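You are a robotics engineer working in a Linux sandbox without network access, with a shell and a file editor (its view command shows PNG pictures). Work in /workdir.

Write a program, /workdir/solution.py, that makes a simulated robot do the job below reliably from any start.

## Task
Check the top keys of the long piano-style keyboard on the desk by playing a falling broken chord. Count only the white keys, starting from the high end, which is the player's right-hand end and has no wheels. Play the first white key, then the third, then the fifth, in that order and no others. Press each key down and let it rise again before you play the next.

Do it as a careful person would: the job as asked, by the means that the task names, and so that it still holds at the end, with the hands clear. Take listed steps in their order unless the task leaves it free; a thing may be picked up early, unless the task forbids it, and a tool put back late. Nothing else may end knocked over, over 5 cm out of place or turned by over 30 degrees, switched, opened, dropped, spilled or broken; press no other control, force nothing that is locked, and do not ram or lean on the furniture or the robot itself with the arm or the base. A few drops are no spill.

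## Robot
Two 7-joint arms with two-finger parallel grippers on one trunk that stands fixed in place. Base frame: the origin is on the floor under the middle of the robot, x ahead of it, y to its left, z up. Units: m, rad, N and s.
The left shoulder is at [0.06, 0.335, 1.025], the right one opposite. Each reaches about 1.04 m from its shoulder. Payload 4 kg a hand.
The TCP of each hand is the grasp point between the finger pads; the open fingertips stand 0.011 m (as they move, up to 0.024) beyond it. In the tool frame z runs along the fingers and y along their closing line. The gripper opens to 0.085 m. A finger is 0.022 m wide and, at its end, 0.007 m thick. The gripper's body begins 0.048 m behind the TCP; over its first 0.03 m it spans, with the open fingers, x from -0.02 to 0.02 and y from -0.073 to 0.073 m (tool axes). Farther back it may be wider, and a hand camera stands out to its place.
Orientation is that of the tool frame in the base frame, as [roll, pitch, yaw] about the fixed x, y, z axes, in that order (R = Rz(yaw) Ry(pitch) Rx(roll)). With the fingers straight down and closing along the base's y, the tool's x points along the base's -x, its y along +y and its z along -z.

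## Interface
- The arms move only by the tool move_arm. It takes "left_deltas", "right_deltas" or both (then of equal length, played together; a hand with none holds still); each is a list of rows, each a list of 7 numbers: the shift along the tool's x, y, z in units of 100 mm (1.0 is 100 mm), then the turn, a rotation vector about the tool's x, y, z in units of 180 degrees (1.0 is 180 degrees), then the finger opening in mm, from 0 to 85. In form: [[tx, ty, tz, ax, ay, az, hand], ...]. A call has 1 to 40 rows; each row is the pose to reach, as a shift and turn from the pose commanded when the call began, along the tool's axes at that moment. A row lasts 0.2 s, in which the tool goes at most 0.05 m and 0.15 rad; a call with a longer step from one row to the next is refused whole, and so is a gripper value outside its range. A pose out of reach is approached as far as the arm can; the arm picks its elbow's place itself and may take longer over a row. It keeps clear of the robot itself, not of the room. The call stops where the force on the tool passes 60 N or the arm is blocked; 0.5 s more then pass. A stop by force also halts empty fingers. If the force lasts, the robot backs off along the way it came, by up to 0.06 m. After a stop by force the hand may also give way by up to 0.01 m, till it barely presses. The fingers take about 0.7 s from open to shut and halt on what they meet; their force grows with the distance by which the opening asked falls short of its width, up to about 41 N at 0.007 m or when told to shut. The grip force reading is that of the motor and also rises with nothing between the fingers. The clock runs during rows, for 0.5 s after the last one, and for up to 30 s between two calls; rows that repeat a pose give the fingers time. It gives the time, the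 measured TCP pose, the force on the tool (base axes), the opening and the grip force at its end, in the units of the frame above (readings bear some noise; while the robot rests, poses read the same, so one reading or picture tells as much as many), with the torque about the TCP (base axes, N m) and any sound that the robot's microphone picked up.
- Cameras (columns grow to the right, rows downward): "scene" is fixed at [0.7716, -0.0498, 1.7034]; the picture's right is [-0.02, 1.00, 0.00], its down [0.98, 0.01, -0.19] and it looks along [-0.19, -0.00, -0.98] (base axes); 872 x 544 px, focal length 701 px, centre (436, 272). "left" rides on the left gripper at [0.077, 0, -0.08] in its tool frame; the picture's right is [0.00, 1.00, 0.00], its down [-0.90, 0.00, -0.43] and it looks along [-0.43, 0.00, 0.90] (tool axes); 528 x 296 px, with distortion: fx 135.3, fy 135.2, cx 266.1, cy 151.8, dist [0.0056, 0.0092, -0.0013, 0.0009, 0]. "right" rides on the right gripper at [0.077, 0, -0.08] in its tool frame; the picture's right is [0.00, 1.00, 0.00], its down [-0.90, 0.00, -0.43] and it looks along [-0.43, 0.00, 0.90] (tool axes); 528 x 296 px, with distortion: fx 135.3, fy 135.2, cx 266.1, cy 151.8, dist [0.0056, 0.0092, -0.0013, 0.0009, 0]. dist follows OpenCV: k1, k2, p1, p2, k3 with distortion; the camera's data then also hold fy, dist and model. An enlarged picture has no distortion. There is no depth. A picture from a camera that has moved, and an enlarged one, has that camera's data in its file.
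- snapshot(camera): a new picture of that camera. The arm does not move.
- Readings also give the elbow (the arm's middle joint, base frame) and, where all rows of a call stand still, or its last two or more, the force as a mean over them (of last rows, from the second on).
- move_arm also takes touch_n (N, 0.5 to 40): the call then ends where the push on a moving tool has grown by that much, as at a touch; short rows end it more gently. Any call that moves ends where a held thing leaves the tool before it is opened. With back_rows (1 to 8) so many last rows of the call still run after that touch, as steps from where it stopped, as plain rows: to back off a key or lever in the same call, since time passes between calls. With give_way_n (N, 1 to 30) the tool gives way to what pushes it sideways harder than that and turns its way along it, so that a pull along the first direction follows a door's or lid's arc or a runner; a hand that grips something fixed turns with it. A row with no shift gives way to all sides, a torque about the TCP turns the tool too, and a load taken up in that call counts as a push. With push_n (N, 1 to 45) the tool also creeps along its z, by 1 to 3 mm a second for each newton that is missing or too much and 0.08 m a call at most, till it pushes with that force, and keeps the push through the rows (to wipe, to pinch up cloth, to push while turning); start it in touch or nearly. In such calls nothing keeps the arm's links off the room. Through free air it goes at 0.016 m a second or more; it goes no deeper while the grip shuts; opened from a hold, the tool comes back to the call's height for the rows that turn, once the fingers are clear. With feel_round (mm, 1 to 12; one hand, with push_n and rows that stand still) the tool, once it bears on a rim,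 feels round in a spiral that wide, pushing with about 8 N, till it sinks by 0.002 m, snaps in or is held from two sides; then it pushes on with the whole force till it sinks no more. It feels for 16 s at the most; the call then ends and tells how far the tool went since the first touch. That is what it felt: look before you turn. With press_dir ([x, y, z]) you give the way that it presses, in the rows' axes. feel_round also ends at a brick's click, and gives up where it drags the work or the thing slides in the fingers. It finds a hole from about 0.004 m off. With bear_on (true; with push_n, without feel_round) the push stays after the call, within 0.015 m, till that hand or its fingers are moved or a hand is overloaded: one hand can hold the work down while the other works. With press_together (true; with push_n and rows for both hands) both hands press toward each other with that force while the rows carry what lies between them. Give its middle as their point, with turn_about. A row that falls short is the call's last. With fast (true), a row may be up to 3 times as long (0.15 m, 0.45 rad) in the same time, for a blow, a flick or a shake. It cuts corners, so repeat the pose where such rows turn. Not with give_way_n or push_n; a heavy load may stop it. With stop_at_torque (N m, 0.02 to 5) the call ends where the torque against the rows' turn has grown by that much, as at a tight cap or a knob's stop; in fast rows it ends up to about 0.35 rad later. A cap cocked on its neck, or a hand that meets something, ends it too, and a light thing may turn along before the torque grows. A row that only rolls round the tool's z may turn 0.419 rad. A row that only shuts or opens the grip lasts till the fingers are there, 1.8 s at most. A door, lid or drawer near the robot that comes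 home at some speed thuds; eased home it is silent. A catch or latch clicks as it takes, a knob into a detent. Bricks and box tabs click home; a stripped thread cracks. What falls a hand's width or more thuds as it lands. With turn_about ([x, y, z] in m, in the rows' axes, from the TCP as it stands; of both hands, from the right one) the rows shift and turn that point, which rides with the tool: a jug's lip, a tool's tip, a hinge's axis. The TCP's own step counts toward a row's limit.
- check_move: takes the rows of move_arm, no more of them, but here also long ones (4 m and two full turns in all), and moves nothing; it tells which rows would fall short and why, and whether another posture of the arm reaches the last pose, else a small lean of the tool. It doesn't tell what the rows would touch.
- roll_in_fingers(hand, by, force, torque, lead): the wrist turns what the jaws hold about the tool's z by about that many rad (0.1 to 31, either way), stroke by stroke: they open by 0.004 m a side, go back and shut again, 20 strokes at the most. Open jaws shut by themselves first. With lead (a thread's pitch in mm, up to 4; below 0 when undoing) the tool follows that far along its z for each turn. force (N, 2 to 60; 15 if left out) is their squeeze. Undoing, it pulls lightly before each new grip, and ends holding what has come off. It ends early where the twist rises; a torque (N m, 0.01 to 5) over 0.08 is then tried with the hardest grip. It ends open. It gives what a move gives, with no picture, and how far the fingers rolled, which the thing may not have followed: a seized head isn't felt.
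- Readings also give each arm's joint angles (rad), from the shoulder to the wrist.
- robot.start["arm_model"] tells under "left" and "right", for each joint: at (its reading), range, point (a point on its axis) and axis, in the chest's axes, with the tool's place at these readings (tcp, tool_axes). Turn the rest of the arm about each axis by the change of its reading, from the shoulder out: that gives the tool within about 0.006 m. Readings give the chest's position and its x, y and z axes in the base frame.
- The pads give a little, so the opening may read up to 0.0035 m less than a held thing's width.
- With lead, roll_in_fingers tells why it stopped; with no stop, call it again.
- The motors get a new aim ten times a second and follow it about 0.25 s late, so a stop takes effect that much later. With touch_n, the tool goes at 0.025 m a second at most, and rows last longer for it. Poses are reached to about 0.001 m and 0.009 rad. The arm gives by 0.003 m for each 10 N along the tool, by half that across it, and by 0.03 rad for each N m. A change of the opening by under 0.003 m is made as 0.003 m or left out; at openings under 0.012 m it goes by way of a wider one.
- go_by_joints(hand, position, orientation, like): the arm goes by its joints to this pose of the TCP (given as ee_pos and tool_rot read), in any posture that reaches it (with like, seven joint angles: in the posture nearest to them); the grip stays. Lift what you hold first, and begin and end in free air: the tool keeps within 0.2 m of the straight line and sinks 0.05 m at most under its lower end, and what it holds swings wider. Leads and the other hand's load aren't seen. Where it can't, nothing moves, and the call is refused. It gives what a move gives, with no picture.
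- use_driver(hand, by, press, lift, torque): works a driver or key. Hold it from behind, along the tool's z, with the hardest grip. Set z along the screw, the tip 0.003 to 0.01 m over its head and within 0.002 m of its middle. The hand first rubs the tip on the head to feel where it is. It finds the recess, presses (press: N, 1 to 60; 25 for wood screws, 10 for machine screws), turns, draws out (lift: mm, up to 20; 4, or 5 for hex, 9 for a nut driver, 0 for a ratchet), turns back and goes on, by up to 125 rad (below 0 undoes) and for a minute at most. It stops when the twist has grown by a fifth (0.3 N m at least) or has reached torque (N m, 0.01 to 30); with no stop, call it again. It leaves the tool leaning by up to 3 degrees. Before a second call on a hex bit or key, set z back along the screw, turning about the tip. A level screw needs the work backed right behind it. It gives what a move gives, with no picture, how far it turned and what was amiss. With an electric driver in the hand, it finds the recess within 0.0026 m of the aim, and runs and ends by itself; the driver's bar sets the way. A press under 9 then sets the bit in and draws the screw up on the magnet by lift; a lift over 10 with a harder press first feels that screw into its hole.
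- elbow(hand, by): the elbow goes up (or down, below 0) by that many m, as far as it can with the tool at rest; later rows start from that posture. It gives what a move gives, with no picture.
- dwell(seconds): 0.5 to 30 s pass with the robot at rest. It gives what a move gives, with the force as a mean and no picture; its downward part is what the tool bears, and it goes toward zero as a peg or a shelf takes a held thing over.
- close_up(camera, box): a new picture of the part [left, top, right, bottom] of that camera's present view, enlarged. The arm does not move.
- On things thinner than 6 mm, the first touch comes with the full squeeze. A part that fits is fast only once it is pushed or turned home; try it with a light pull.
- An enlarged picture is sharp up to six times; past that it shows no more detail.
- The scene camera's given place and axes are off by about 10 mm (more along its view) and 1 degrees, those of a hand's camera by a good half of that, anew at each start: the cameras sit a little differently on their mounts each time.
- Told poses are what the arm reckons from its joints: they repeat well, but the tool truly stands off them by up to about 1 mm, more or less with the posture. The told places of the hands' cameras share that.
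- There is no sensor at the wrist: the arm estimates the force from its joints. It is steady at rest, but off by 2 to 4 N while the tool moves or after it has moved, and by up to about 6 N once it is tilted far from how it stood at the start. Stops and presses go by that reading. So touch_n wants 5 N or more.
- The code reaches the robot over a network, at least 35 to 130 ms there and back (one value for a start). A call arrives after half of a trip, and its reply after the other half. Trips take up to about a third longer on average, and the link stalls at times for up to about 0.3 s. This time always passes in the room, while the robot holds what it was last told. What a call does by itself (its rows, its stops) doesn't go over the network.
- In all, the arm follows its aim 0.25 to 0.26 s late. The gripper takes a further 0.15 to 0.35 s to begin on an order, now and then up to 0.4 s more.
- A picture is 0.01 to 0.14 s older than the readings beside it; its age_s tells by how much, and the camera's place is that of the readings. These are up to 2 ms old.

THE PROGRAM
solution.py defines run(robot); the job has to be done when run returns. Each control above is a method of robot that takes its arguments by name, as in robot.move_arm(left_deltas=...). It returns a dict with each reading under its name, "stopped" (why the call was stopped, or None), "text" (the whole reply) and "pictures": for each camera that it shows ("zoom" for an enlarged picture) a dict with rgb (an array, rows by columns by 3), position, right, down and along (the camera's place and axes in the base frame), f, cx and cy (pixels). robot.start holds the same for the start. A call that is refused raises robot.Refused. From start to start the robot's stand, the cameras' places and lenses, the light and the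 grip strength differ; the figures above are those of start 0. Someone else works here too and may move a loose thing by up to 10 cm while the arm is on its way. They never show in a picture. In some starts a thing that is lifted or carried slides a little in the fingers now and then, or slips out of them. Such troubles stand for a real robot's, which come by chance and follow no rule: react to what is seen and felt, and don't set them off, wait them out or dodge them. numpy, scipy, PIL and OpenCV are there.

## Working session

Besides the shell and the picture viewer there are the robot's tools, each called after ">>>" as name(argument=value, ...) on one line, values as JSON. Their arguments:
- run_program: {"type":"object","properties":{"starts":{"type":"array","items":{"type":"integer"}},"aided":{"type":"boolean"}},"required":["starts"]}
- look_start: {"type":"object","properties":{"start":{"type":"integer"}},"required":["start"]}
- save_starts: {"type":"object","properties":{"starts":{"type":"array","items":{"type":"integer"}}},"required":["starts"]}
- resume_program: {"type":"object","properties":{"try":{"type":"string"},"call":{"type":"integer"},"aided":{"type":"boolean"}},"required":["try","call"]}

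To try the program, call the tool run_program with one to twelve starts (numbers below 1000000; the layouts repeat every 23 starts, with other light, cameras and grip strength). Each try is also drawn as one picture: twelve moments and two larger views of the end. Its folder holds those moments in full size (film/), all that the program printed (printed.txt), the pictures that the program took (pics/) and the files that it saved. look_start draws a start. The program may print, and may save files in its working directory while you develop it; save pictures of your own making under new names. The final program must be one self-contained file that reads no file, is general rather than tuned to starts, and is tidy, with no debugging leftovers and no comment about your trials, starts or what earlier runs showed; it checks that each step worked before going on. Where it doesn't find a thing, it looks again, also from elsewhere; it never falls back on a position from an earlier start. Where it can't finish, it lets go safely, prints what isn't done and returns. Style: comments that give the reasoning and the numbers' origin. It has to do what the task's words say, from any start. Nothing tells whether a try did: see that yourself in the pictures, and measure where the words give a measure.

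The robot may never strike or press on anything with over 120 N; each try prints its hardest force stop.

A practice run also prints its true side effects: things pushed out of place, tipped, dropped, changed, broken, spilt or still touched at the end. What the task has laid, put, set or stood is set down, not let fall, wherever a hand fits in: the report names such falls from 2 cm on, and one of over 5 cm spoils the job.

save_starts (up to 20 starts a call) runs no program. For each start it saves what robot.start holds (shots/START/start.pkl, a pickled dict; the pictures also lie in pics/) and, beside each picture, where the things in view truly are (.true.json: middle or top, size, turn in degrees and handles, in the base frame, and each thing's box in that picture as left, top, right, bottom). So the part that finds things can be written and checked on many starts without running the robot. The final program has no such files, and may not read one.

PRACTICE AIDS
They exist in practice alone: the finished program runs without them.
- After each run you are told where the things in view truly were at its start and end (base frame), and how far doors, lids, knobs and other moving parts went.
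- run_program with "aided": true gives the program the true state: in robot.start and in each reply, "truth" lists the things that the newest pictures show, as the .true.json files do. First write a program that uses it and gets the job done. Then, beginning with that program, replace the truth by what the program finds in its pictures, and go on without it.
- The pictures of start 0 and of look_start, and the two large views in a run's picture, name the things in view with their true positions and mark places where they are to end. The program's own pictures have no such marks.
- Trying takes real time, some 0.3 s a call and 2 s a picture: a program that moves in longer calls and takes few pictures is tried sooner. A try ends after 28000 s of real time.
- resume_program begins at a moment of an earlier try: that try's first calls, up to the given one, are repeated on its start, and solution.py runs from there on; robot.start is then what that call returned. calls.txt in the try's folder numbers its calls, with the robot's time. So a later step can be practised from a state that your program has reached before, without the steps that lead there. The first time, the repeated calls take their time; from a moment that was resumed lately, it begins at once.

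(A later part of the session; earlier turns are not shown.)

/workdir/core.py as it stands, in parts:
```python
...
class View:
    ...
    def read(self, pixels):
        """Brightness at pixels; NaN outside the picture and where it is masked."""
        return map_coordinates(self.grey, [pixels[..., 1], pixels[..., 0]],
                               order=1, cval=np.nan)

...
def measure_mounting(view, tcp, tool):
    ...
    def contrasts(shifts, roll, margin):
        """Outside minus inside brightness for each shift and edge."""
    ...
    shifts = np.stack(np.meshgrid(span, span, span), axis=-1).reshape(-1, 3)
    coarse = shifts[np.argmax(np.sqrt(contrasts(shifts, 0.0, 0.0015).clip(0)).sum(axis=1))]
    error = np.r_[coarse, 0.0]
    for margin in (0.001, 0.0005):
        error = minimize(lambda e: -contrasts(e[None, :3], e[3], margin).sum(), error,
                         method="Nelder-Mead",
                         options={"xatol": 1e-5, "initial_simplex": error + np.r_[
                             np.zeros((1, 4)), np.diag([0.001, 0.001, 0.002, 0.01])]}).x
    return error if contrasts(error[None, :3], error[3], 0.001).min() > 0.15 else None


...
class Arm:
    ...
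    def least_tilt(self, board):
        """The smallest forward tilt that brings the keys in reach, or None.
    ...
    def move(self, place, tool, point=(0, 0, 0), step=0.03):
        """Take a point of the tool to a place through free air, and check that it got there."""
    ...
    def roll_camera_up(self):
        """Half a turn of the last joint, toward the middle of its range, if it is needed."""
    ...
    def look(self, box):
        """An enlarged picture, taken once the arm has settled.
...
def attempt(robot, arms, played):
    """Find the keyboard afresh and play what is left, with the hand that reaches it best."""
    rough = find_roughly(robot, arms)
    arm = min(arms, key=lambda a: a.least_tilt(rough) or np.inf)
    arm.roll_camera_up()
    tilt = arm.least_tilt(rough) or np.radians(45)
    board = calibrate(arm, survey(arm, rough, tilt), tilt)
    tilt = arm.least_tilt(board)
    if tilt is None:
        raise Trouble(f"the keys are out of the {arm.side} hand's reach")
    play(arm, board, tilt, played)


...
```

>>> run_program(starts=[6,7,8], aided=true)

```text
start 6: the program ran to its end; ended at 106 s after 51 calls; force stops 0; side effects: none; picture: runs/017_start6/film.png
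truly, at the start (base frame, m): C6 piano key middle [0.882, -0.145, 0.791], turned to -0.0 degrees (shut 0.0, open 3.0); A5 piano key middle [0.87, -0.099, 0.791], turned to -0.0 degrees (shut 0.0, open 3.0); F5 piano key middle [0.877, -0.052, 0.791], turned to -0.0 degrees (shut 0.0, open 3.0); Right typing key middle [0.68, 0.131, 0.775], slid to -0.0 (shut 0.0, open 0.004); Down typing key middle [0.681, 0.151, 0.775], slid to -0.0 (shut 0.0, open 0.004); Left typing key middle [0.681, 0.171, 0.775], slid to -0.0 (shut 0.0, open 0.004); RCtrl typing key middle [0.682, 0.191, 0.775], slid to -0.0 (shut 0.0, open 0.004); PgDn typing key middle [0.701, 0.13, 0.776], slid to -0.0 (shut 0.0, open 0.004); Up typing key middle [0.701, 0.15, 0.776], slid to -0.0 (shut 0.0, open 0.004); Menu typing key middle [0.682, 0.211, 0.775], slid to -0.0 (shut 0.0, open 0.004); RShift typing key middle [0.702, 0.178, 0.776], slid to -0.0 (shut 0.0, open 0.004); AltGr typing key middle [0.683, 0.231, 0.775], slid to -0.0 (shut 0.0, open 0.004); slash typing key middle [0.703, 0.205, 0.776], slid to -0.0 (shut 0.0, open 0.004); PgUp typing key middle [0.721, 0.13, 0.777], slid to -0.0 (shut 0.0, open 0.004); Enter typing key middle [0.722, 0.162, 0.777], slid to -0.0 (shut 0.0, open 0.004); dot typing key middle [0.703, 0.225, 0.776], slid to -0.0 (shut 0.0, open 0.004)
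truly, at the end (base frame, m): C6 piano key middle [0.882, -0.145, 0.791], turned to -0.0 degrees (shut 0.0, open 3.0); A5 piano key middle [0.87, -0.099, 0.791], turned to -0.0 degrees (shut 0.0, open 3.0); F5 piano key middle [0.877, -0.052, 0.791], turned to -0.0 degrees (shut 0.0, open 3.0); shortcut pad solo button middle [0.688, -0.258, 0.806], slid to -0.0 (shut 0.0, open 0.002); Space typing key middle [0.685, 0.303, 0.775], slid to -0.0 (shut 0.0, open 0.004); Alt typing key middle [0.687, 0.378, 0.775], slid to -0.0 (shut 0.0, open 0.004); shortcut pad mono button middle [0.688, -0.258, 0.786], slid to -0.0 (shut 0.0, open 0.002); shortcut pad mute button middle [0.708, -0.242, 0.806], slid to -0.0 (shut 0.0, open 0.002); Fn typing key middle [0.687, 0.403, 0.775], slid to -0.0 (shut 0.0, open 0.004); V typing key middle [0.706, 0.325, 0.776], slid to -0.0 (shut 0.0, open 0.004); C typing key middle [0.706, 0.345, 0.776], slid to -0.0 (shut 0.0, open 0.004); B typing key middle [0.705, 0.305, 0.776], slid to -0.0 (shut 0.0, open 0.004); X typing key middle [0.707, 0.365, 0.776], slid to -0.0 (shut 0.0, open 0.004); Ctrl typing key middle [0.688, 0.428, 0.775], slid to -0.0 (shut 0.0, open 0.004); AltGr typing key middle [0.683, 0.231, 0.775], slid to -0.0 (shut 0.0, open 0.004); N typing key middle [0.705, 0.285, 0.776], slid to -0.0 (shut 0.0, open 0.004)
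truly, parts that move: C6 piano key turns from 0 (shut) to 3 (open) degrees: -0 at the start, -0 to 3.2 on the way, -0 at the end; A5 piano key turns from 0 (shut) to 3 (open) degrees: -0 at the start, -0 to 3.2 on the way, -0 at the end; F5 piano key turns from 0 (shut) to 3 (open) degrees: -0 at the start, -0 to 3.2 on the way, -0 at the end; Right typing key slides from 0 (shut) to 4 (open) mm: -0 at the start, -0 to -0 on the way, -0 at the end; Down typing key slides from 0 (shut) to 4 (open) mm: -0 at the start, -0 to -0 on the way, -0 at the end; Left typing key slides from 0 (shut) to 4 (open) mm: -0 at the start, -0 to -0 on the way, -0 at the end; RCtrl typing key slides from 0 (shut) to 4 (open) mm: -0 at the start, -0 to -0 on the way, -0 at the end; PgDn typing key slides from 0 (shut) to 4 (open) mm: -0 at the start, -0 to -0 on the way, -0 at the end
S -1005.1 -83.8 153.0 y-32.0|S -2.1 -2.2 -6.9 y0.0|
ARM right 32 S 1.2 -3.4 -8.4 y0.0|F 0.7 -2.4 -4.8 y0.5|M [-3 -1 -5 10]|F 2.6 -0.1 0.2 y-0.1|F 2.6 0.0 0.2 y-0.2|
 r click  {'C6': 3.2} F 2.4 0.3 0.4 y-0.3|Backing off: key 1 was not seen to rise again.
S 3.0 -5.3 -0.8 y0.0|
ARM left 46 S 7.1 -1.0 3.7 y0.0|F 5.8 -1.0 6.7 y0.4|M [-2  8  4  9]|F 2.4 0.4 -0.1 y0.2|F 2.1 0.5 0.3 y-0.0|
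 l click  {'A5': 3.2} F 2.2 0.6 -0.2 y0.0|
 l click  {'F5': 3.2} F 1.9 0.5 -0.6 y-0.0|Done: played white keys [1, 3, 5] from the high end, and each rose again.

start 7: the program ran to its end; ended at 102 s after 51 calls; force stops 0; side effects: none; picture: runs/017_start7/film.png
truly, at the start (base frame, m): C6 piano key middle [0.882, -0.045, 0.791], turned to -0.0 degrees (shut 0.0, open 3.0); A5 piano key middle [0.87, 0.001, 0.791], turned to -0.0 degrees (shut 0.0, open 3.0); F5 piano key middle [0.877, 0.048, 0.791], turned to -0.0 degrees (shut 0.0, open 3.0); shortcut pad solo button middle [0.688, -0.158, 0.806], slid to -0.0 (shut 0.0, open 0.002); shortcut pad mono button middle [0.688, -0.158, 0.786], slid to -0.0 (shut 0.0, open 0.002); shortcut pad mute button middle [0.708, -0.142, 0.806], slid to -0.0 (shut 0.0, open 0.002); Right typing key middle [0.68, 0.231, 0.775], slid to -0.0 (shut 0.0, open 0.004); shortcut pad new button middle [0.708, -0.142, 0.786], slid to -0.0 (shut 0.0, open 0.002); shortcut pad next button middle [0.688, -0.158, 0.766], slid to -0.0 (shut 0.0, open 0.002); shortcut pad mark button middle [0.729, -0.126, 0.806], slid to -0.0 (shut 0.0, open 0.002); Down typing key middle [0.681, 0.251, 0.775], slid to -0.0 (shut 0.0, open 0.004); computer mouse middle [0.67, 0.105, 0.766], turned -82.0 degrees; PgDn typing key middle [0.701, 0.231, 0.776], slid to -0.0 (shut 0.0, open 0.004); Left typing key middle [0.681, 0.271, 0.775], slid to -0.0 (shut 0.0, open 0.004); shortcut pad middle [0.735, -0.155, 0.789], turned -142.0 degrees; Up typing key middle [0.701, 0.251, 0.776], slid to -0.0 (shut 0.0, open 0.004)
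truly, at the end (base frame, m): C6 piano key middle [0.882, -0.045, 0.791], turned to -0.0 degrees (shut 0.0, open 3.0); A5 piano key middle [0.87, 0.001, 0.791], turned to -0.0 degrees (shut 0.0, open 3.0); F5 piano key middle [0.877, 0.048, 0.791], turned to -0.0 degrees (shut 0.0, open 3.0); AltGr typing key middle [0.683, 0.331, 0.775], slid to -0.0 (shut 0.0, open 0.004); Menu typing key middle [0.682, 0.311, 0.775], slid to -0.0 (shut 0.0, open 0.004); RCtrl typing key middle [0.682, 0.291, 0.775], slid to -0.0 (shut 0.0, open 0.004); Left typing key middle [0.681, 0.271, 0.775], slid to -0.0 (shut 0.0, open 0.004); Space typing key middle [0.685, 0.404, 0.775], slid to -0.0 (shut 0.0, open 0.004); Down typing key middle [0.681, 0.251, 0.775], slid to -0.0 (shut 0.0, open 0.004); dot typing key middle [0.703, 0.326, 0.776], slid to -0.0 (shut 0.0, open 0.004); comma typing key middle [0.704, 0.346, 0.776], slid to -0.0 (shut 0.0, open 0.004); slash typing key middle [0.703, 0.306, 0.776], slid to -0.0 (shut 0.0, open 0.004); M typing key middle [0.704, 0.366, 0.776], slid to -0.0 (shut 0.0, open 0.004); Right typing key middle [0.68, 0.231, 0.775], slid to -0.0 (shut 0.0, open 0.004); RShift typing key middle [0.702, 0.278, 0.776], slid to -0.0 (shut 0.0, open 0.004); N typing key middle [0.705, 0.386, 0.776], slid to -0.0 (shut 0.0, open 0.004)
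truly, parts that move: C6 piano key turns from 0 (shut) to 3 (open) degrees: -0 at the start, -0 to 3.2 on the way, -0 at the end; A5 piano key turns from 0 (shut) to 3 (open) degrees: -0 at the start, -0 to 3.2 on the way, -0 at the end; F5 piano key turns from 0 (shut) to 3 (open) degrees: -0 at the start, -0 to 3.2 on the way, -0 at the end; shortcut pad solo button slides from 0 (shut) to 2 (open) mm: -0 at the start, -0 to -0 on the way, -0 at the end; shortcut pad mono button slides from 0 (shut) to 2 (open) mm: -0 at the start, -0 to -0 on the way, -0 at the end; shortcut pad mute button slides from 0 (shut) to 2 (open) mm: -0 at the start, -0 to -0 on the way, -0 at the end; Right typing key slides from 0 (shut) to 4 (open) mm: -0 at the start, -0 to -0 on the way, -0 at the end; shortcut pad new button slides from 0 (shut) to 2 (open) mm: -0 at the start, -0 to -0 on the way, -0 at the end
S -938.6 -94.3 153.0 y-32.0|S -4.7 -4.4 0.5 y0.0|
ARM left 30 S -6.9 -1.0 5.2 y0.0|F -5.9 -1.4 4.8 y0.3|M [-3 -5  6  5]|F 1.8 0.8 -0.6 y-0.0|F 1.9 1.0 -0.4 y-0.2|
 l click  {'C6': 3.2} F 2.1 0.9 -0.1 y-0.2|Backing off: key 1 was not seen to rise again.
S 15.9 -11.0 8.7 y0.0|
ARM right 47 S 0.6 -3.8 -2.3 y0.0|F 0.5 -3.9 1.0 y0.0|M [-4  2  1  2]|F 1.3 -0.0 0.1 y-0.1|F 1.9 0.1 0.1 y-0.3|
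 r click  {'A5': 3.2} F 1.5 0.3 -0.0 y-0.3|
 r click  {'F5': 3.2} F 1.5 0.2 0.1 y-0.2|Done: played white keys [1, 3, 5] from the high end, and each rose again.

start 8: the program ran to its end; ended at 104 s after 51 calls; force stops 0; side effects: none; picture: runs/017_start8/film.png
truly, at the start (base frame, m): C6 piano key middle [0.882, -0.095, 0.791], turned to -0.0 degrees (shut 0.0, open 3.0); A5 piano key middle [0.87, -0.049, 0.791], turned to -0.0 degrees (shut 0.0, open 3.0); F5 piano key middle [0.877, -0.002, 0.791], turned to -0.0 degrees (shut 0.0, open 3.0); Right typing key middle [0.68, 0.181, 0.775], slid to -0.0 (shut 0.0, open 0.004); Down typing key middle [0.681, 0.201, 0.775], slid to -0.0 (shut 0.0, open 0.004); Left typing key middle [0.681, 0.221, 0.775], slid to -0.0 (shut 0.0, open 0.004); PgDn typing key middle [0.701, 0.18, 0.776], slid to -0.0 (shut 0.0, open 0.004); RCtrl typing key middle [0.682, 0.241, 0.775], slid to -0.0 (shut 0.0, open 0.004); Up typing key middle [0.701, 0.2, 0.776], slid to -0.0 (shut 0.0, open 0.004); Menu typing key middle [0.682, 0.261, 0.775], slid to -0.0 (shut 0.0, open 0.004); RShift typing key middle [0.702, 0.228, 0.776], slid to -0.0 (shut 0.0, open 0.004); computer mouse middle [0.67, 0.055, 0.766], turned -82.0 degrees; PgUp typing key middle [0.721, 0.18, 0.777], slid to -0.0 (shut 0.0, open 0.004); AltGr typing key middle [0.683, 0.281, 0.775], slid to -0.0 (shut 0.0, open 0.004); slash typing key middle [0.703, 0.255, 0.776], slid to -0.0 (shut 0.0, open 0.004); Enter typing key middle [0.722, 0.212, 0.777], slid to -0.0 (shut 0.0, open 0.004)
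truly, at the end (base frame, m): C6 piano key middle [0.882, -0.095, 0.791], turned to -0.0 degrees (shut 0.0, open 3.0); A5 piano key middle [0.87, -0.049, 0.791], turned to -0.0 degrees (shut 0.0, open 3.0); F5 piano key middle [0.877, -0.002, 0.791], turned to -0.0 degrees (shut 0.0, open 3.0); Space typing key middle [0.685, 0.353, 0.775], slid to -0.0 (shut 0.0, open 0.004); shortcut pad solo button middle [0.688, -0.208, 0.806], slid to -0.0 (shut 0.0, open 0.002); AltGr typing key middle [0.683, 0.281, 0.775], slid to -0.0 (shut 0.0, open 0.004); Menu typing key middle [0.682, 0.261, 0.775], slid to -0.0 (shut 0.0, open 0.004); RCtrl typing key middle [0.682, 0.241, 0.775], slid to -0.0 (shut 0.0, open 0.004); N typing key middle [0.705, 0.335, 0.776], slid to -0.0 (shut 0.0, open 0.004); M typing key middle [0.704, 0.315, 0.776], slid to -0.0 (shut 0.0, open 0.004); B typing key middle [0.705, 0.355, 0.776], slid to -0.0 (shut 0.0, open 0.004); comma typing key middle [0.704, 0.295, 0.776], slid to -0.0 (shut 0.0, open 0.004); Alt typing key middle [0.687, 0.428, 0.775], slid to -0.0 (shut 0.0, open 0.004); V typing key middle [0.706, 0.375, 0.776], slid to -0.0 (shut 0.0, open 0.004); dot typing key middle [0.703, 0.275, 0.776], slid to -0.0 (shut 0.0, open 0.004); Left typing key middle [0.681, 0.221, 0.775], slid to -0.0 (shut 0.0, open 0.004)
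truly, parts that move: C6 piano key turns from 0 (shut) to 3 (open) degrees: -0 at the start, -0 to 3.2 on the way, -0 at the end; A5 piano key turns from 0 (shut) to 3 (open) degrees: -0 at the start, -0 to 3.2 on the way, -0 at the end; F5 piano key turns from 0 (shut) to 3 (open) degrees: -0 at the start, -0 to 3.2 on the way, -0 at the end; Right typing key slides from 0 (shut) to 4 (open) mm: -0 at the start, -0 to -0 on the way, -0 at the end; Down typing key slides from 0 (shut) to 4 (open) mm: -0 at the start, -0 to -0 on the way, -0 at the end; Left typing key slides from 0 (shut) to 4 (open) mm: -0 at the start, -0 to -0 on the way, -0 at the end; PgDn typing key slides from 0 (shut) to 4 (open) mm: -0 at the start, -0 to -0 on the way, -0 at the end; RCtrl typing key slides from 0 (shut) to 4 (open) mm: -0 at the start, -0 to -0 on the way, -0 at the end
S -969.2 -134.7 153.0 y-32.0|S -1.9 -2.2 0.6 y0.0|
ARM left 35 S 3.4 6.9 -4.4 y0.0|F 2.1 6.6 0.1 y0.5|M [4 3 0 8]|F 2.5 1.0 -0.2 y0.2|F 2.6 1.2 0.1 y-0.2|
 l click  {'C6': 3.2} F 2.1 1.4 0.7 y-0.2|Backing off: key 1 was not seen to rise again.
S 1.1 3.1 -18.0 y0.0|
ARM right 39 S 1.3 -0.7 2.7 y0.0|F -0.0 -0.2 3.8 y0.1|M [0 0 2 3]|F 2.3 0.2 1.0 y-0.3|F 2.8 0.3 0.5 y-0.2|
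 r click  {'A5': 3.2} F 2.8 0.5 1.1 y-0.2|
 r click  {'F5': 3.2} F 2.8 0.7 1.3 y-0.3|Done: played white keys [1, 3, 5] from the high end, and each rose again.
```

```bash
cd /workdir && sed -n 1,60p core.py; echo ...; sed -n '/^# -* the arms/,/^def line_up/p' core.py; awk 'length>100' core.py; python3 -m pyflakes core.py 2>&1 | head
```

```text
"""Play white keys 1, 3 and 5, counted from the high end of the piano keyboard.

The scene camera finds the keyboard's high end. One hand then looks from close by,
measures its camera's mounting error on its own fingertips, and plays each key with
a single finger of the open gripper, checking by sight, sound and touch as it goes.
"""
import copy

import cv2
import numpy as np
from scipy.ndimage import gaussian_filter1d, map_coordinates
from scipy.optimize import least_squares, minimize
from scipy.spatial.transform import Rotation

CHORD = (1, 3, 5)

# The keyboard, in metres. Its frame has the origin at the front corner of the highest
# key's top, x away from the player, y toward the low end and z up.
PITCH = 0.0228         # from one white key to the next
WHITE_FRONT = 0.050    # length of the white keys' wide part, before the black keys
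BLACK_WIDTH = 0.012
BLACK_HEIGHT = 0.010
TRAVEL = 0.0105        # from the keys' top to the finger's corner on a key fully down
# Gap n lies after the n-th white key. Down from a top C, the gaps C-B (1) and F-E (5)
# have no black key, and so on in every octave.
PLAIN_GAPS = (1, 5)

# The open gripper, in the tool frame (from the robot's description).
OPENING_MM = 85
PAD_INNER, PAD_OUTER = 0.0427, 0.0496
PAD_HALF_WIDTH, PAD_END = 0.011, 0.011
# Shut, the fingers are as wide as a key just behind their pads and would dip its
# neighbours, so one finger plays. The hand leans sideways, which puts the other finger
# 0.092 m * sin(LEAN) = 35 mm higher: clear of the black keys and of the 14 mm block at
# the keyboard's end even with a key down. It leans toward the low end, off that block.
LEAN = np.radians(22)
CORNER = np.array([-PAD_HALF_WIDTH, -PAD_OUTER, PAD_END])  # the lowest corner, leaning
BETWEEN_TIPS = np.array([0.0, 0.0, PAD_END])
# Leaning, the finger spreads further to the low side of its corner than to the high.
AIM_ACROSS = -0.0025
AIM_DEPTH = 0.022      # the pad's 22 mm then lie between front edge and black keys
HOVER = 0.020          # clears the black keys and the end block

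# Parts of the hand camera's picture (left, top, right, bottom) to enlarge.
WIDE_BOX = [96, 20, 436, 211]
NEAR_BOX = [146, 100, 386, 235]


class Trouble(Exception):
    """A step failed before any harm was done; looking afresh may put it right."""


class Spoiled(Exception):
    """Something happened that playing on would not put right."""


def turn(axis, angle):
    return Rotation.from_euler(axis, angle).as_matrix()


...
# ----------------------------------------------------------------------------- the arms

def attitude(yaw, tilt, lean=0.0):
    """The tool's axes, with the fingers tilted forward from straight down.

    The hand camera (on the tool's +x) is on top: from there it sees fingertips and keys
    together, and it is well clear of the things that lie before the keyboard.
    """
    return turn("z", yaw) @ turn("x", -lean) @ turn("y", -tilt) @ np.diag([1.0, -1.0, -1.0])


class Arm:
    def __init__(self, robot, side):
        self.robot, self.side = robot, side
        model = robot.start["arm_model"][side]
        joints = np.array(model["point"])
        self.shoulder = joints[1] + robot.start["chest position"]
        self.span = np.linalg.norm(joints[3] - joints[1]) + np.linalg.norm(joints[5] - joints[3])
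        self.hand_length = np.linalg.norm(model["tcp"] - joints[5])
        self.camera_error = None
        self.update(robot.start)
        camera = View(robot.start["pictures"][side])
        self.camera_place = (camera.position - self.tcp) @ self.tool  # as told, in the tool frame
        self.camera_axes = self.tool.T @ camera.axes

    def update(self, reply):
        self.tcp = np.array(reply[self.side + "_ee_pos"])
        self.tool = turn("xyz", reply[self.side + "_tool_rot"])
        self.joints = np.array(reply[self.side + "_joint angles"])
        return reply

    def corner(self):
        return self.tcp + self.tool @ CORNER

    def camera_on_top(self):
        """Whether the camera's side of the hand faces forward, and so up once it tilts."""
        return self.tool[0, 0] > 0

    def least_tilt(self, board):
        """The smallest forward tilt that brings the keys in reach, or None.

        Tilting draws the wrist back toward the shoulder. 3 % of the arm's span is kept in
        hand, so that the elbow stays bent; past 50 degrees the hand would hang too low.
        """
        for tilt in np.radians(np.arange(30, 51)):
            tool = attitude(board.yaw, tilt, LEAN)
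            wrists = [board.aim(key, HOVER) - tool @ (CORNER + [0, 0, self.hand_length])
                      for key in (min(CHORD), max(CHORD) + 1)]
            if np.linalg.norm(wrists - self.shoulder, axis=1).max() < 0.97 * self.span:
                return tilt
        return None

    def send(self, tcp, tool, step, **options):
        """One straight move, in rows of the given length (or longer, to fit 40 rows)."""
        shift = self.tool.T @ (tcp - self.tcp)
        spin = Rotation.from_matrix(self.tool.T @ tool).as_rotvec()
        count = int(min(40, 1 + max(np.linalg.norm(shift) / step, np.linalg.norm(spin) / 0.1)))
        rows = [[*(shift / 0.1 * part), *(spin / np.pi * part), OPENING_MM]
                for part in np.linspace(0, 1, count + 1)[1:]]
        return self.update(self.robot.move_arm(**{self.side + "_deltas": rows}, **options))

    def move(self, place, tool, point=(0, 0, 0), step=0.03):
        """Take a point of the tool to a place through free air, and check that it got there."""
        tcp = place - tool @ point
        reply = self.send(tcp, tool, step)
        askew = Rotation.from_matrix(self.tool.T @ tool).magnitude()
        if reply["stopped"] or np.linalg.norm(self.tcp - tcp) > 0.006 or askew > 0.04:
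            raise Trouble(f"the {self.side} hand fell short of its goal ({reply['stopped']})")
        return reply

    def roll_camera_up(self):
        """Half a turn of the last joint, toward the middle of its range, if it is needed."""
        if not self.camera_on_top():
            like = self.joints.copy()
            like[6] -= np.pi * np.sign(like[6])
            rolled = Rotation.from_matrix(self.tool @ turn("z", np.pi)).as_euler("xyz")
            self.update(self.robot.go_by_joints(hand=self.side, position=self.tcp.tolist(),
                                                orientation=rolled.tolist(), like=like.tolist()))
            if not self.camera_on_top():
                raise Trouble(f"the {self.side} wrist did not roll")

    def withdraw(self):
        """Straight up off the keys, then to rest before its shoulder. True if it got there."""
        rest = self.shoulder + [0.42, 0.0, 0.03]
        if self.tcp[2] < rest[2] - 0.15:
            self.send(self.tcp + [-0.01, 0, 0.04], self.tool, 0.02)
            self.send(self.tcp + [-0.06, 0, 0.08], self.tool, 0.03)
        if np.linalg.norm(self.tcp - rest) > 0.02:
            # The hand turns as the arm swings, which keeps the wrist off its joint limits.
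            reach = self.tcp - self.shoulder
            swung = turn("z", -np.arctan2(reach[1], reach[0])) @ self.tool
            self.send(rest, attitude(0, 0) if self.camera_on_top() else swung, 0.04)
        return np.linalg.norm(self.tcp - rest) < 0.02

    def look(self, box):
        """An enlarged picture, taken once the arm has settled.

        The camera is placed by the arm's reading, which the moves go by as well: the place
        told with the picture can differ from that by a millimetre or two.
        """
        self.update(self.robot.dwell(seconds=0.5))
        view = View(self.robot.close_up(camera=self.side, box=box)["pictures"]["zoom"])
        view.position = self.tcp + self.tool @ self.camera_place
        view.axes = self.tool @ self.camera_axes
        return view

    def look_past_fingers(self):
        view = self.look(NEAR_BOX)
        view.correct(self.camera_error)
        view.mask_fingers(self.tcp, self.tool)
        return view


# ------------------------------------------------------------------------------ the job

def find_roughly(robot, arms):
    """The keyboard's pose to a few cm: from the scene camera, else from the hands."""
    desk_heights = (0.65, 0.95)
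    view = View(robot.snapshot(camera="scene")["pictures"]["scene"])
    board = search_keyboard(view, desk_heights, 0.6)
    if shades(view, board):
        return board
    for arm in arms:
        arm.roll_camera_up()
        arm.move(arm.shoulder * [1, 0.4, 1] + [0.55, 0, 0.03], attitude(0, np.radians(45)))
        view = arm.look([0, 0, 528, 296])
        arm.withdraw()
        board = search_keyboard(view, desk_heights, 0.6)
        if shades(view, board):
            return board
    raise Trouble("the keyboard's high end is not to be seen")


def survey(arm, rough, tilt):
    """The pose as the hand camera sees it, from high enough for any error of the rough one."""
    arm.move(rough.to_base([-0.06, 4.5 * PITCH, 0.12]), attitude(rough.yaw, tilt), BETWEEN_TIPS)
    view = arm.look(WIDE_BOX)
    heights = rough.origin[2] + np.array([-0.07, 0.09])
    board = fit_keyboard(view, search_keyboard(view, heights, 0.35), trust=0.02)
    if board is None:
        raise Trouble("the hand camera does not find the keyboard")
    return board


def calibrate(arm, board, tilt):
    """Measure the camera's error with both fingertips before white keys; returns the true pose.

    If black keys or the desk lie behind a fingertip, the hand shifts and looks again. The
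    fingers stay put in the picture, so the brightest of all looks shows their outline.
    """
    tool, backdrop = attitude(board.yaw, tilt), 0
    # Aim the line of sight through the fingertips at the middle of the keys' wide part.
    sight = tool @ (BETWEEN_TIPS - arm.camera_place)
    tips = board.to_base([WHITE_FRONT / 2, 4.5 * PITCH, 0]) + sight * 0.05 / sight[2]
    for shift in (0.0, -0.015, 0.015):
        arm.move(tips + shift * board.axes[:, 0], tool, BETWEEN_TIPS, step=0.02)
        view = arm.look(NEAR_BOX)
        outline = copy.copy(view)
        outline.grey = backdrop = np.maximum(backdrop, view.grey)
        error = measure_mounting(outline, arm.tcp, arm.tool)
        if error is not None:
            break
    else:
        raise Trouble("the fingertips do not stand out against the keys")
    arm.camera_error = error
    board = Keyboard(board.origin + view.axes @ error[:3], board.yaw)
    view.correct(error)
    view.mask_fingers(arm.tcp, arm.tool)
    board = fit_keyboard(view, board, trust=0.02)
    if board is None:
        raise Trouble("the keyboard is not where it was just seen")
    return board


def hover(arm, board, key, tilt):
    """Bring the finger over a key and look; returns the refined pose and the view."""
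    arm.move(board.aim(key, HOVER), attitude(board.yaw, tilt, LEAN), CORNER, step=0.02)
    view = arm.look_past_fingers()
    board = fit_keyboard(view, board, trust=0.001)
    if board is None:
        raise Trouble(f"the keys around key {key} are not where they were seen")
    return board, view


def line_up(arm, board, key, tool):
python3.13: No module named pyflakes
```

```bash
cd /workdir && python3 - <<'EOF'
s = open('core.py').read()
def rep(a, b):
    global s
    assert s.count(a) == 1, (s.count(a), a)
    s = s.replace(a, b)
rep('''# The keyboard, in metres. Its frame has the origin at the front corner of the highest
# key's top, x away from the player, y toward the low end and z up.
PITCH = 0.0228         # from one white key to the next
''', '''# The keyboard's own measures, in metres. Its frame has the origin at the front corner of
# the highest key's top, x away from the player, y toward the low end and z up.
PITCH = 0.0228         # from one white key to the next: an octave of 160 mm over seven
''')
rep('''TRAVEL = 0.0105        # from the keys' top to the finger's corner on a key fully down
''', '''TRAVEL = 0.0105        # a key's 9 mm dip, plus what the pad's round takes off its corner
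''')
rep('''# Leaning, the finger spreads further to the low side of its corner than to the high.
''', '''# Leaning, the finger's bulk lies about 5 mm further to the low side of its corner than to
# the high side; half of that centres it between the key's neighbours.
''')
rep('''# Parts of the hand camera's picture (left, top, right, bottom) to enlarge.
WIDE_BOX = [96, 20, 436, 211]
NEAR_BOX = [146, 100, 386, 235]
''', '''# Parts of the hand camera's picture (left, top, right, bottom) to enlarge, which also
# takes out the lens's distortion.
FULL_BOX = [0, 0, 528, 296]
WIDE_BOX = [96, 20, 436, 211]    # what lies ahead of the fingers
NEAR_BOX = [146, 100, 386, 235]  # both fingertips and the keys behind them
''')
rep('arm.look([0, 0, 528, 296])', 'arm.look(FULL_BOX)')
rep('''        askew = Rotation.from_matrix(self.tool.T @ tool).magnitude()
''', '''        askew = Rotation.from_matrix(self.tool.T @ tool).magnitude()
        # Several times the 1 mm and 0.009 rad to which a free arm reaches a pose.
''')
rep('''({reply['stopped']})")
        return reply
''', '''({reply['stopped']})")
''')
rep('''        rest = self.shoulder + [0.42, 0.0, 0.03]
''', '''        rest = self.shoulder + [0.42, 0.0, 0.03]  # well over desk height, the elbow bent
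''')
rep('''    desk_heights = (0.65, 0.95)
''', '''    desk_heights = (0.65, 0.95)  # keys on any desk for sitting at
''')
rep('''        arm.roll_camera_up()
        arm.move(arm.shoulder *''', '''        # From shoulder height and nearer the middle, the wide lens takes in the whole desk.
        arm.roll_camera_up()
        arm.move(arm.shoulder *''')
rep('''    """The pose as the hand camera sees it, from high enough for any error of the rough one."""
''', '''    """The pose as the hand camera sees it.

    Judged by the keys' size from about 1 m away, the rough height may be 6 % of that off,
    so the fingertips stay twice as high, over the middle of the top octave.
    """
''')
rep('''    # Aim the line of sight through the fingertips at the middle of the keys' wide part.
''', '''    # Aim the line of sight through the fingertips at the middle of the keys' wide part. They
    # stay 5 cm over the keys, as the camera's error is still in the pose.
''')
rep('''    tilt = arm.least_tilt(rough) or np.radians(45)
''', '''    tilt = arm.least_tilt(rough) or np.radians(45)  # the rough pose may overstate the distance
''')
rep('''    return error if contrasts(error[None, :3], error[3], 0.001).min() > 0.15 else None
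''', '''    # A dark pad before a white key gives about 0.5; before a dark ground, next to nothing.
    return error if contrasts(error[None, :3], error[3], 0.001).min() > 0.15 else None
''')
open('core.py', 'w').write(s)
EOF
cp core.py solution.py; awk 'length>100' solution.py; python3 -c "import solution"; grep -n -i -E "truth|open\(|pickle|\.last|debug|trial" solution.py; wc -l solution.py
```

```text
255:            trial = moved(change)
256:            hits = view.position + rays * ((trial.origin[2] - view.position[2]) / rays[:, 2:])
257:            local = (hits - trial.origin) @ trial.axes
616 solution.py
```

>>> run_program(starts=[31,32,33,247,1208,7719,20411,64002,130977,388215,702346,999001])

```text
start 31: the program ran to its end; ended at 62 s after 34 calls; force stops 0; side effects: none; picture: runs/018_start31/film.png
truly, at the start (base frame, m): C6 piano key middle [0.882, -0.095, 0.791], turned to -0.0 degrees (shut 0.0, open 3.0); A5 piano key middle [0.87, -0.049, 0.791], turned to -0.0 degrees (shut 0.0, open 3.0); F5 piano key middle [0.877, -0.002, 0.791], turned to -0.0 degrees (shut 0.0, open 3.0); shortcut pad solo button middle [0.688, -0.208, 0.806], slid to -0.0 (shut 0.0, open 0.002); Right typing key middle [0.68, 0.181, 0.775], slid to -0.0 (shut 0.0, open 0.004); Down typing key middle [0.681, 0.201, 0.775], slid to -0.0 (shut 0.0, open 0.004); Left typing key middle [0.681, 0.221, 0.775], slid to -0.0 (shut 0.0, open 0.004); RCtrl typing key middle [0.682, 0.241, 0.775], slid to -0.0 (shut 0.0, open 0.004); Menu typing key middle [0.682, 0.261, 0.775], slid to -0.0 (shut 0.0, open 0.004); PgDn typing key middle [0.701, 0.18, 0.776], slid to -0.0 (shut 0.0, open 0.004); Up typing key middle [0.701, 0.2, 0.776], slid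 to -0.0 (shut 0.0, open 0.004); shortcut pad mute button middle [0.708, -0.192, 0.806], slid to -0.0 (shut 0.0, open 0.002); RShift typing key middle [0.702, 0.228, 0.776], slid to -0.0 (shut 0.0, open 0.004); AltGr typing key middle [0.683, 0.281, 0.775], slid to -0.0 (shut 0.0, open 0.004); shortcut pad mono button middle [0.688, -0.208, 0.786], slid to -0.0 (shut 0.0, open 0.002); slash typing key middle [0.703, 0.255, 0.776], slid to -0.0 (shut 0.0, open 0.004)
truly, at the end (base frame, m): C6 piano key middle [0.882, -0.095, 0.791], turned to -0.0 degrees (shut 0.0, open 3.0); A5 piano key middle [0.87, -0.049, 0.791], turned to -0.0 degrees (shut 0.0, open 3.0); F5 piano key middle [0.877, -0.002, 0.791], turned to -0.0 degrees (shut 0.0, open 3.0); Space typing key middle [0.685, 0.353, 0.775], slid to -0.0 (shut 0.0, open 0.004); AltGr typing key middle [0.683, 0.281, 0.775], slid to -0.0 (shut 0.0, open 0.004); shortcut pad solo button middle [0.688, -0.208, 0.806], slid to -0.0 (shut 0.0, open 0.002); Menu typing key middle [0.682, 0.261, 0.775], slid to -0.0 (shut 0.0, open 0.004); RCtrl typing key middle [0.682, 0.241, 0.775], slid to -0.0 (shut 0.0, open 0.004); N typing key middle [0.705, 0.335, 0.776], slid to -0.0 (shut 0.0, open 0.004); M typing key middle [0.704, 0.315, 0.776], slid to -0.0 (shut 0.0, open 0.004); B typing key middle [0.705, 0.355, 0.776], slid to -0.0 (shut 0.0, open 0.004); comma typing key middle [0.704, 0.295, 0.776], slid to -0.0 (shut 0.0, open 0.004); Alt typing key middle [0.687, 0.428, 0.775], slid to -0.0 (shut 0.0, open 0.004); V typing key middle [0.706, 0.375, 0.776], slid to -0.0 (shut 0.0, open 0.004); dot typing key middle [0.703, 0.275, 0.776], slid to -0.0 (shut 0.0, open 0.004); Left typing key middle [0.681, 0.221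, 0.775], slid to -0.0 (shut 0.0, open 0.004)
truly, parts that move: C6 piano key turns from 0 (shut) to 3 (open) degrees: -0 at the start, -0 to 3.2 on the way, -0 at the end; A5 piano key turns from 0 (shut) to 3 (open) degrees: -0 at the start, -0 to 3.2 on the way, -0 at the end; F5 piano key turns from 0 (shut) to 3 (open) degrees: -0 at the start, -0 to 3.2 on the way, -0 at the end; shortcut pad solo button slides from 0 (shut) to 2 (open) mm: -0 at the start, -0 to -0 on the way, -0 at the end; Right typing key slides from 0 (shut) to 4 (open) mm: -0 at the start, -0 to -0 on the way, -0 at the end; Down typing key slides from 0 (shut) to 4 (open) mm: -0 at the start, -0 to -0 on the way, -0 at the end; Left typing key slides from 0 (shut) to 4 (open) mm: -0 at the start, -0 to -0 on the way, -0 at the end; RCtrl typing key slides from 0 (shut) to 4 (open) mm: -0 at the start, -0 to -0 on the way, -0 at the end
Done: played white keys [1, 3, 5] from the high end, and each rose again.

start 32: the program ran to its end; ended at 60 s after 34 calls; force stops 0; side effects: none; picture: runs/018_start32/film.png
truly, at the start (base frame, m): C6 piano key middle [0.882, -0.145, 0.791], turned to -0.0 degrees (shut 0.0, open 3.0); A5 piano key middle [0.87, -0.099, 0.791], turned to -0.0 degrees (shut 0.0, open 3.0); F5 piano key middle [0.877, -0.052, 0.791], turned to -0.0 degrees (shut 0.0, open 3.0); Right typing key middle [0.68, 0.131, 0.775], slid to -0.0 (shut 0.0, open 0.004); Down typing key middle [0.681, 0.151, 0.775], slid to -0.0 (shut 0.0, open 0.004); Left typing key middle [0.681, 0.171, 0.775], slid to -0.0 (shut 0.0, open 0.004); RCtrl typing key middle [0.682, 0.191, 0.775], slid to -0.0 (shut 0.0, open 0.004); PgDn typing key middle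 [0.701, 0.13, 0.776], slid to -0.0 (shut 0.0, open 0.004); Up typing key middle [0.701, 0.15, 0.776], slid to -0.0 (shut 0.0, open 0.004); Menu typing key middle [0.682, 0.211, 0.775], slid to -0.0 (shut 0.0, open 0.004); RShift typing key middle [0.702, 0.178, 0.776], slid to -0.0 (shut 0.0, open 0.004); AltGr typing key middle [0.683, 0.231, 0.775], slid to -0.0 (shut 0.0, open 0.004); PgUp typing key middle [0.721, 0.13, 0.777], slid to -0.0 (shut 0.0, open 0.004); slash typing key middle [0.703, 0.205, 0.776], slid to -0.0 (shut 0.0, open 0.004); Enter typing key middle [0.722, 0.162, 0.777], slid to -0.0 (shut 0.0, open 0.004); computer mouse middle [0.67, 0.005, 0.766], turned -82.0 degrees
truly, at the end (base frame, m): C6 piano key middle [0.882, -0.145, 0.791], turned to -0.0 degrees (shut 0.0, open 3.0); A5 piano key middle [0.87, -0.099, 0.791], turned to -0.0 degrees (shut 0.0, open 3.0); F5 piano key middle [0.877, -0.052, 0.791], turned to -0.0 degrees (shut 0.0, open 3.0); shortcut pad solo button middle [0.688, -0.258, 0.806], slid to -0.0 (shut 0.0, open 0.002); Space typing key middle [0.685, 0.303, 0.775], slid to -0.0 (shut 0.0, open 0.004); Alt typing key middle [0.687, 0.378, 0.775], slid to -0.0 (shut 0.0, open 0.004); shortcut pad mono button middle [0.688, -0.258, 0.786], slid to -0.0 (shut 0.0, open 0.002); shortcut pad mute button middle [0.708, -0.242, 0.806], slid to -0.0 (shut 0.0, open 0.002); Fn typing key middle [0.687, 0.403, 0.775], slid to -0.0 (shut 0.0, open 0.004); V typing key middle [0.706, 0.325, 0.776], slid to -0.0 (shut 0.0, open 0.004); C typing key middle [0.706, 0.345, 0.776], slid to -0.0 (shut 0.0, open 0.004); B typing key middle [0.705, 0.305, 0.776], slid to -0.0 (shut 0.0, open 0.004); X typing key middle [0.707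, 0.365, 0.776], slid to -0.0 (shut 0.0, open 0.004); Ctrl typing key middle [0.688, 0.428, 0.775], slid to -0.0 (shut 0.0, open 0.004); AltGr typing key middle [0.683, 0.231, 0.775], slid to -0.0 (shut 0.0, open 0.004); N typing key middle [0.705, 0.285, 0.776], slid to -0.0 (shut 0.0, open 0.004)
truly, parts that move: C6 piano key turns from 0 (shut) to 3 (open) degrees: -0 at the start, -0 to 3.2 on the way, -0 at the end; A5 piano key turns from 0 (shut) to 3 (open) degrees: -0 at the start, -0 to 3.2 on the way, -0 at the end; F5 piano key turns from 0 (shut) to 3 (open) degrees: -0 at the start, -0 to 3.2 on the way, -0 at the end; Right typing key slides from 0 (shut) to 4 (open) mm: -0 at the start, -0 to -0 on the way, -0 at the end; Down typing key slides from 0 (shut) to 4 (open) mm: -0 at the start, -0 to -0 on the way, -0 at the end; Left typing key slides from 0 (shut) to 4 (open) mm: -0 at the start, -0 to -0 on the way, -0 at the end; RCtrl typing key slides from 0 (shut) to 4 (open) mm: -0 at the start, -0 to -0 on the way, -0 at the end; PgDn typing key slides from 0 (shut) to 4 (open) mm: -0 at the start, -0 to -0 on the way, -0 at the end
Done: played white keys [1, 3, 5] from the high end, and each rose again.

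start 33: the program ran to its end; ended at 57 s after 34 calls; force stops 0; side effects: none; picture: runs/018_start33/film.png
truly, at the start (base frame, m): C6 piano key middle [0.882, -0.045, 0.791], turned to -0.0 degrees (shut 0.0, open 3.0); A5 piano key middle [0.87, 0.001, 0.791], turned to -0.0 degrees (shut 0.0, open 3.0); F5 piano key middle [0.877, 0.048, 0.791], turned to -0.0 degrees (shut 0.0, open 3.0); Right typing key middle [0.68, 0.231, 0.775], slid to -0.0 (shut 0.0, open 0.004); Down typing key middle [0.681, 0.251, 0.775], slid to -0.0 (shut 0.0, open 0.004); Left typing key middle [0.681, 0.271, 0.775], slid to -0.0 (shut 0.0, open 0.004); RCtrl typing key middle [0.682, 0.291, 0.775], slid to -0.0 (shut 0.0, open 0.004); Menu typing key middle [0.682, 0.311, 0.775], slid to -0.0 (shut 0.0, open 0.004); PgDn typing key middle [0.701, 0.23, 0.776], slid to -0.0 (shut 0.0, open 0.004); Up typing key middle [0.701, 0.25, 0.776], slid to -0.0 (shut 0.0, open 0.004); RShift typing key middle [0.702, 0.278, 0.776], slid to -0.0 (shut 0.0, open 0.004); AltGr typing key middle [0.683, 0.331, 0.775], slid to -0.0 (shut 0.0, open 0.004); slash typing key middle [0.703, 0.305, 0.776], slid to -0.0 (shut 0.0, open 0.004); PgUp typing key middle [0.721, 0.23, 0.777], slid to -0.0 (shut 0.0, open 0.004); dot typing key middle [0.703, 0.325, 0.776], slid to -0.0 (shut 0.0, open 0.004); Enter typing key middle [0.722, 0.262, 0.777], slid to -0.0 (shut 0.0, open 0.004)
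truly, at the end (base frame, m): C6 piano key middle [0.882, -0.045, 0.791], turned to -0.0 degrees (shut 0.0, open 3.0); A5 piano key middle [0.87, 0.001, 0.791], turned to -0.0 degrees (shut 0.0, open 3.0); F5 piano key middle [0.877, 0.048, 0.791], turned to -0.0 degrees (shut 0.0, open 3.0); AltGr typing key middle [0.683, 0.331, 0.775], slid to -0.0 (shut 0.0, open 0.004); Menu typing key middle [0.682, 0.311, 0.775], slid to -0.0 (shut 0.0, open 0.004); RCtrl typing key middle [0.682, 0.291, 0.775], slid to -0.0 (shut 0.0, open 0.004); Left typing key middle [0.681, 0.271, 0.775], slid to -0.0 (shut 0.0, open 0.004); Space typing key middle [0.685, 0.403, 0.775], slid to -0.0 (shut 0.0, open 0.004); Down typing key middle [0.681, 0.251, 0.775], slid to -0.0 (shut 0.0, open 0.004); dot typing key middle [0.703, 0.325, 0.776], slid to -0.0 (shut 0.0, open 0.004); comma typing key middle [0.704, 0.345, 0.776], slid to -0.0 (shut 0.0, open 0.004); slash typing key middle [0.703, 0.305, 0.776], slid to -0.0 (shut 0.0, open 0.004); M typing key middle [0.704, 0.365, 0.776], slid to -0.0 (shut 0.0, open 0.004); Right typing key middle [0.68, 0.231, 0.775], slid to -0.0 (shut 0.0, open 0.004); RShift typing key middle [0.702, 0.278, 0.776], slid to -0.0 (shut 0.0, open 0.004); N typing key middle [0.705, 0.385, 0.776], slid to -0.0 (shut 0.0, open 0.004)
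truly, parts that move: C6 piano key turns from 0 (shut) to 3 (open) degrees: -0 at the start, -0 to 3.2 on the way, -0 at the end; A5 piano key turns from 0 (shut) to 3 (open) degrees: -0 at the start, -0 to 3.2 on the way, -0 at the end; F5 piano key turns from 0 (shut) to 3 (open) degrees: -0 at the start, -0 to 3.2 on the way, -0 at the end; Right typing key slides from 0 (shut) to 4 (open) mm: -0 at the start, -0 to -0 on the way, -0 at the end; Down typing key slides from 0 (shut) to 4 (open) mm: -0 at the start, -0 to -0 on the way, -0 at the end; Left typing key slides from 0 (shut) to 4 (open) mm: -0 at the start, -0 to -0 on the way, -0 at the end; RCtrl typing key slides from 0 (shut) to 4 (open) mm: -0 at the start, -0 to -0 on the way, -0 at the end; Menu typing key slides from 0 (shut) to 4 (open) mm: -0 at the start, -0 to -0 on the way, -0 at the end
Done: played white keys [1, 3, 5] from the high end, and each rose again.

start 247: the program ran to its end; ended at 60 s after 34 calls; force stops 0; side effects: none; picture: runs/018_start247/film.png
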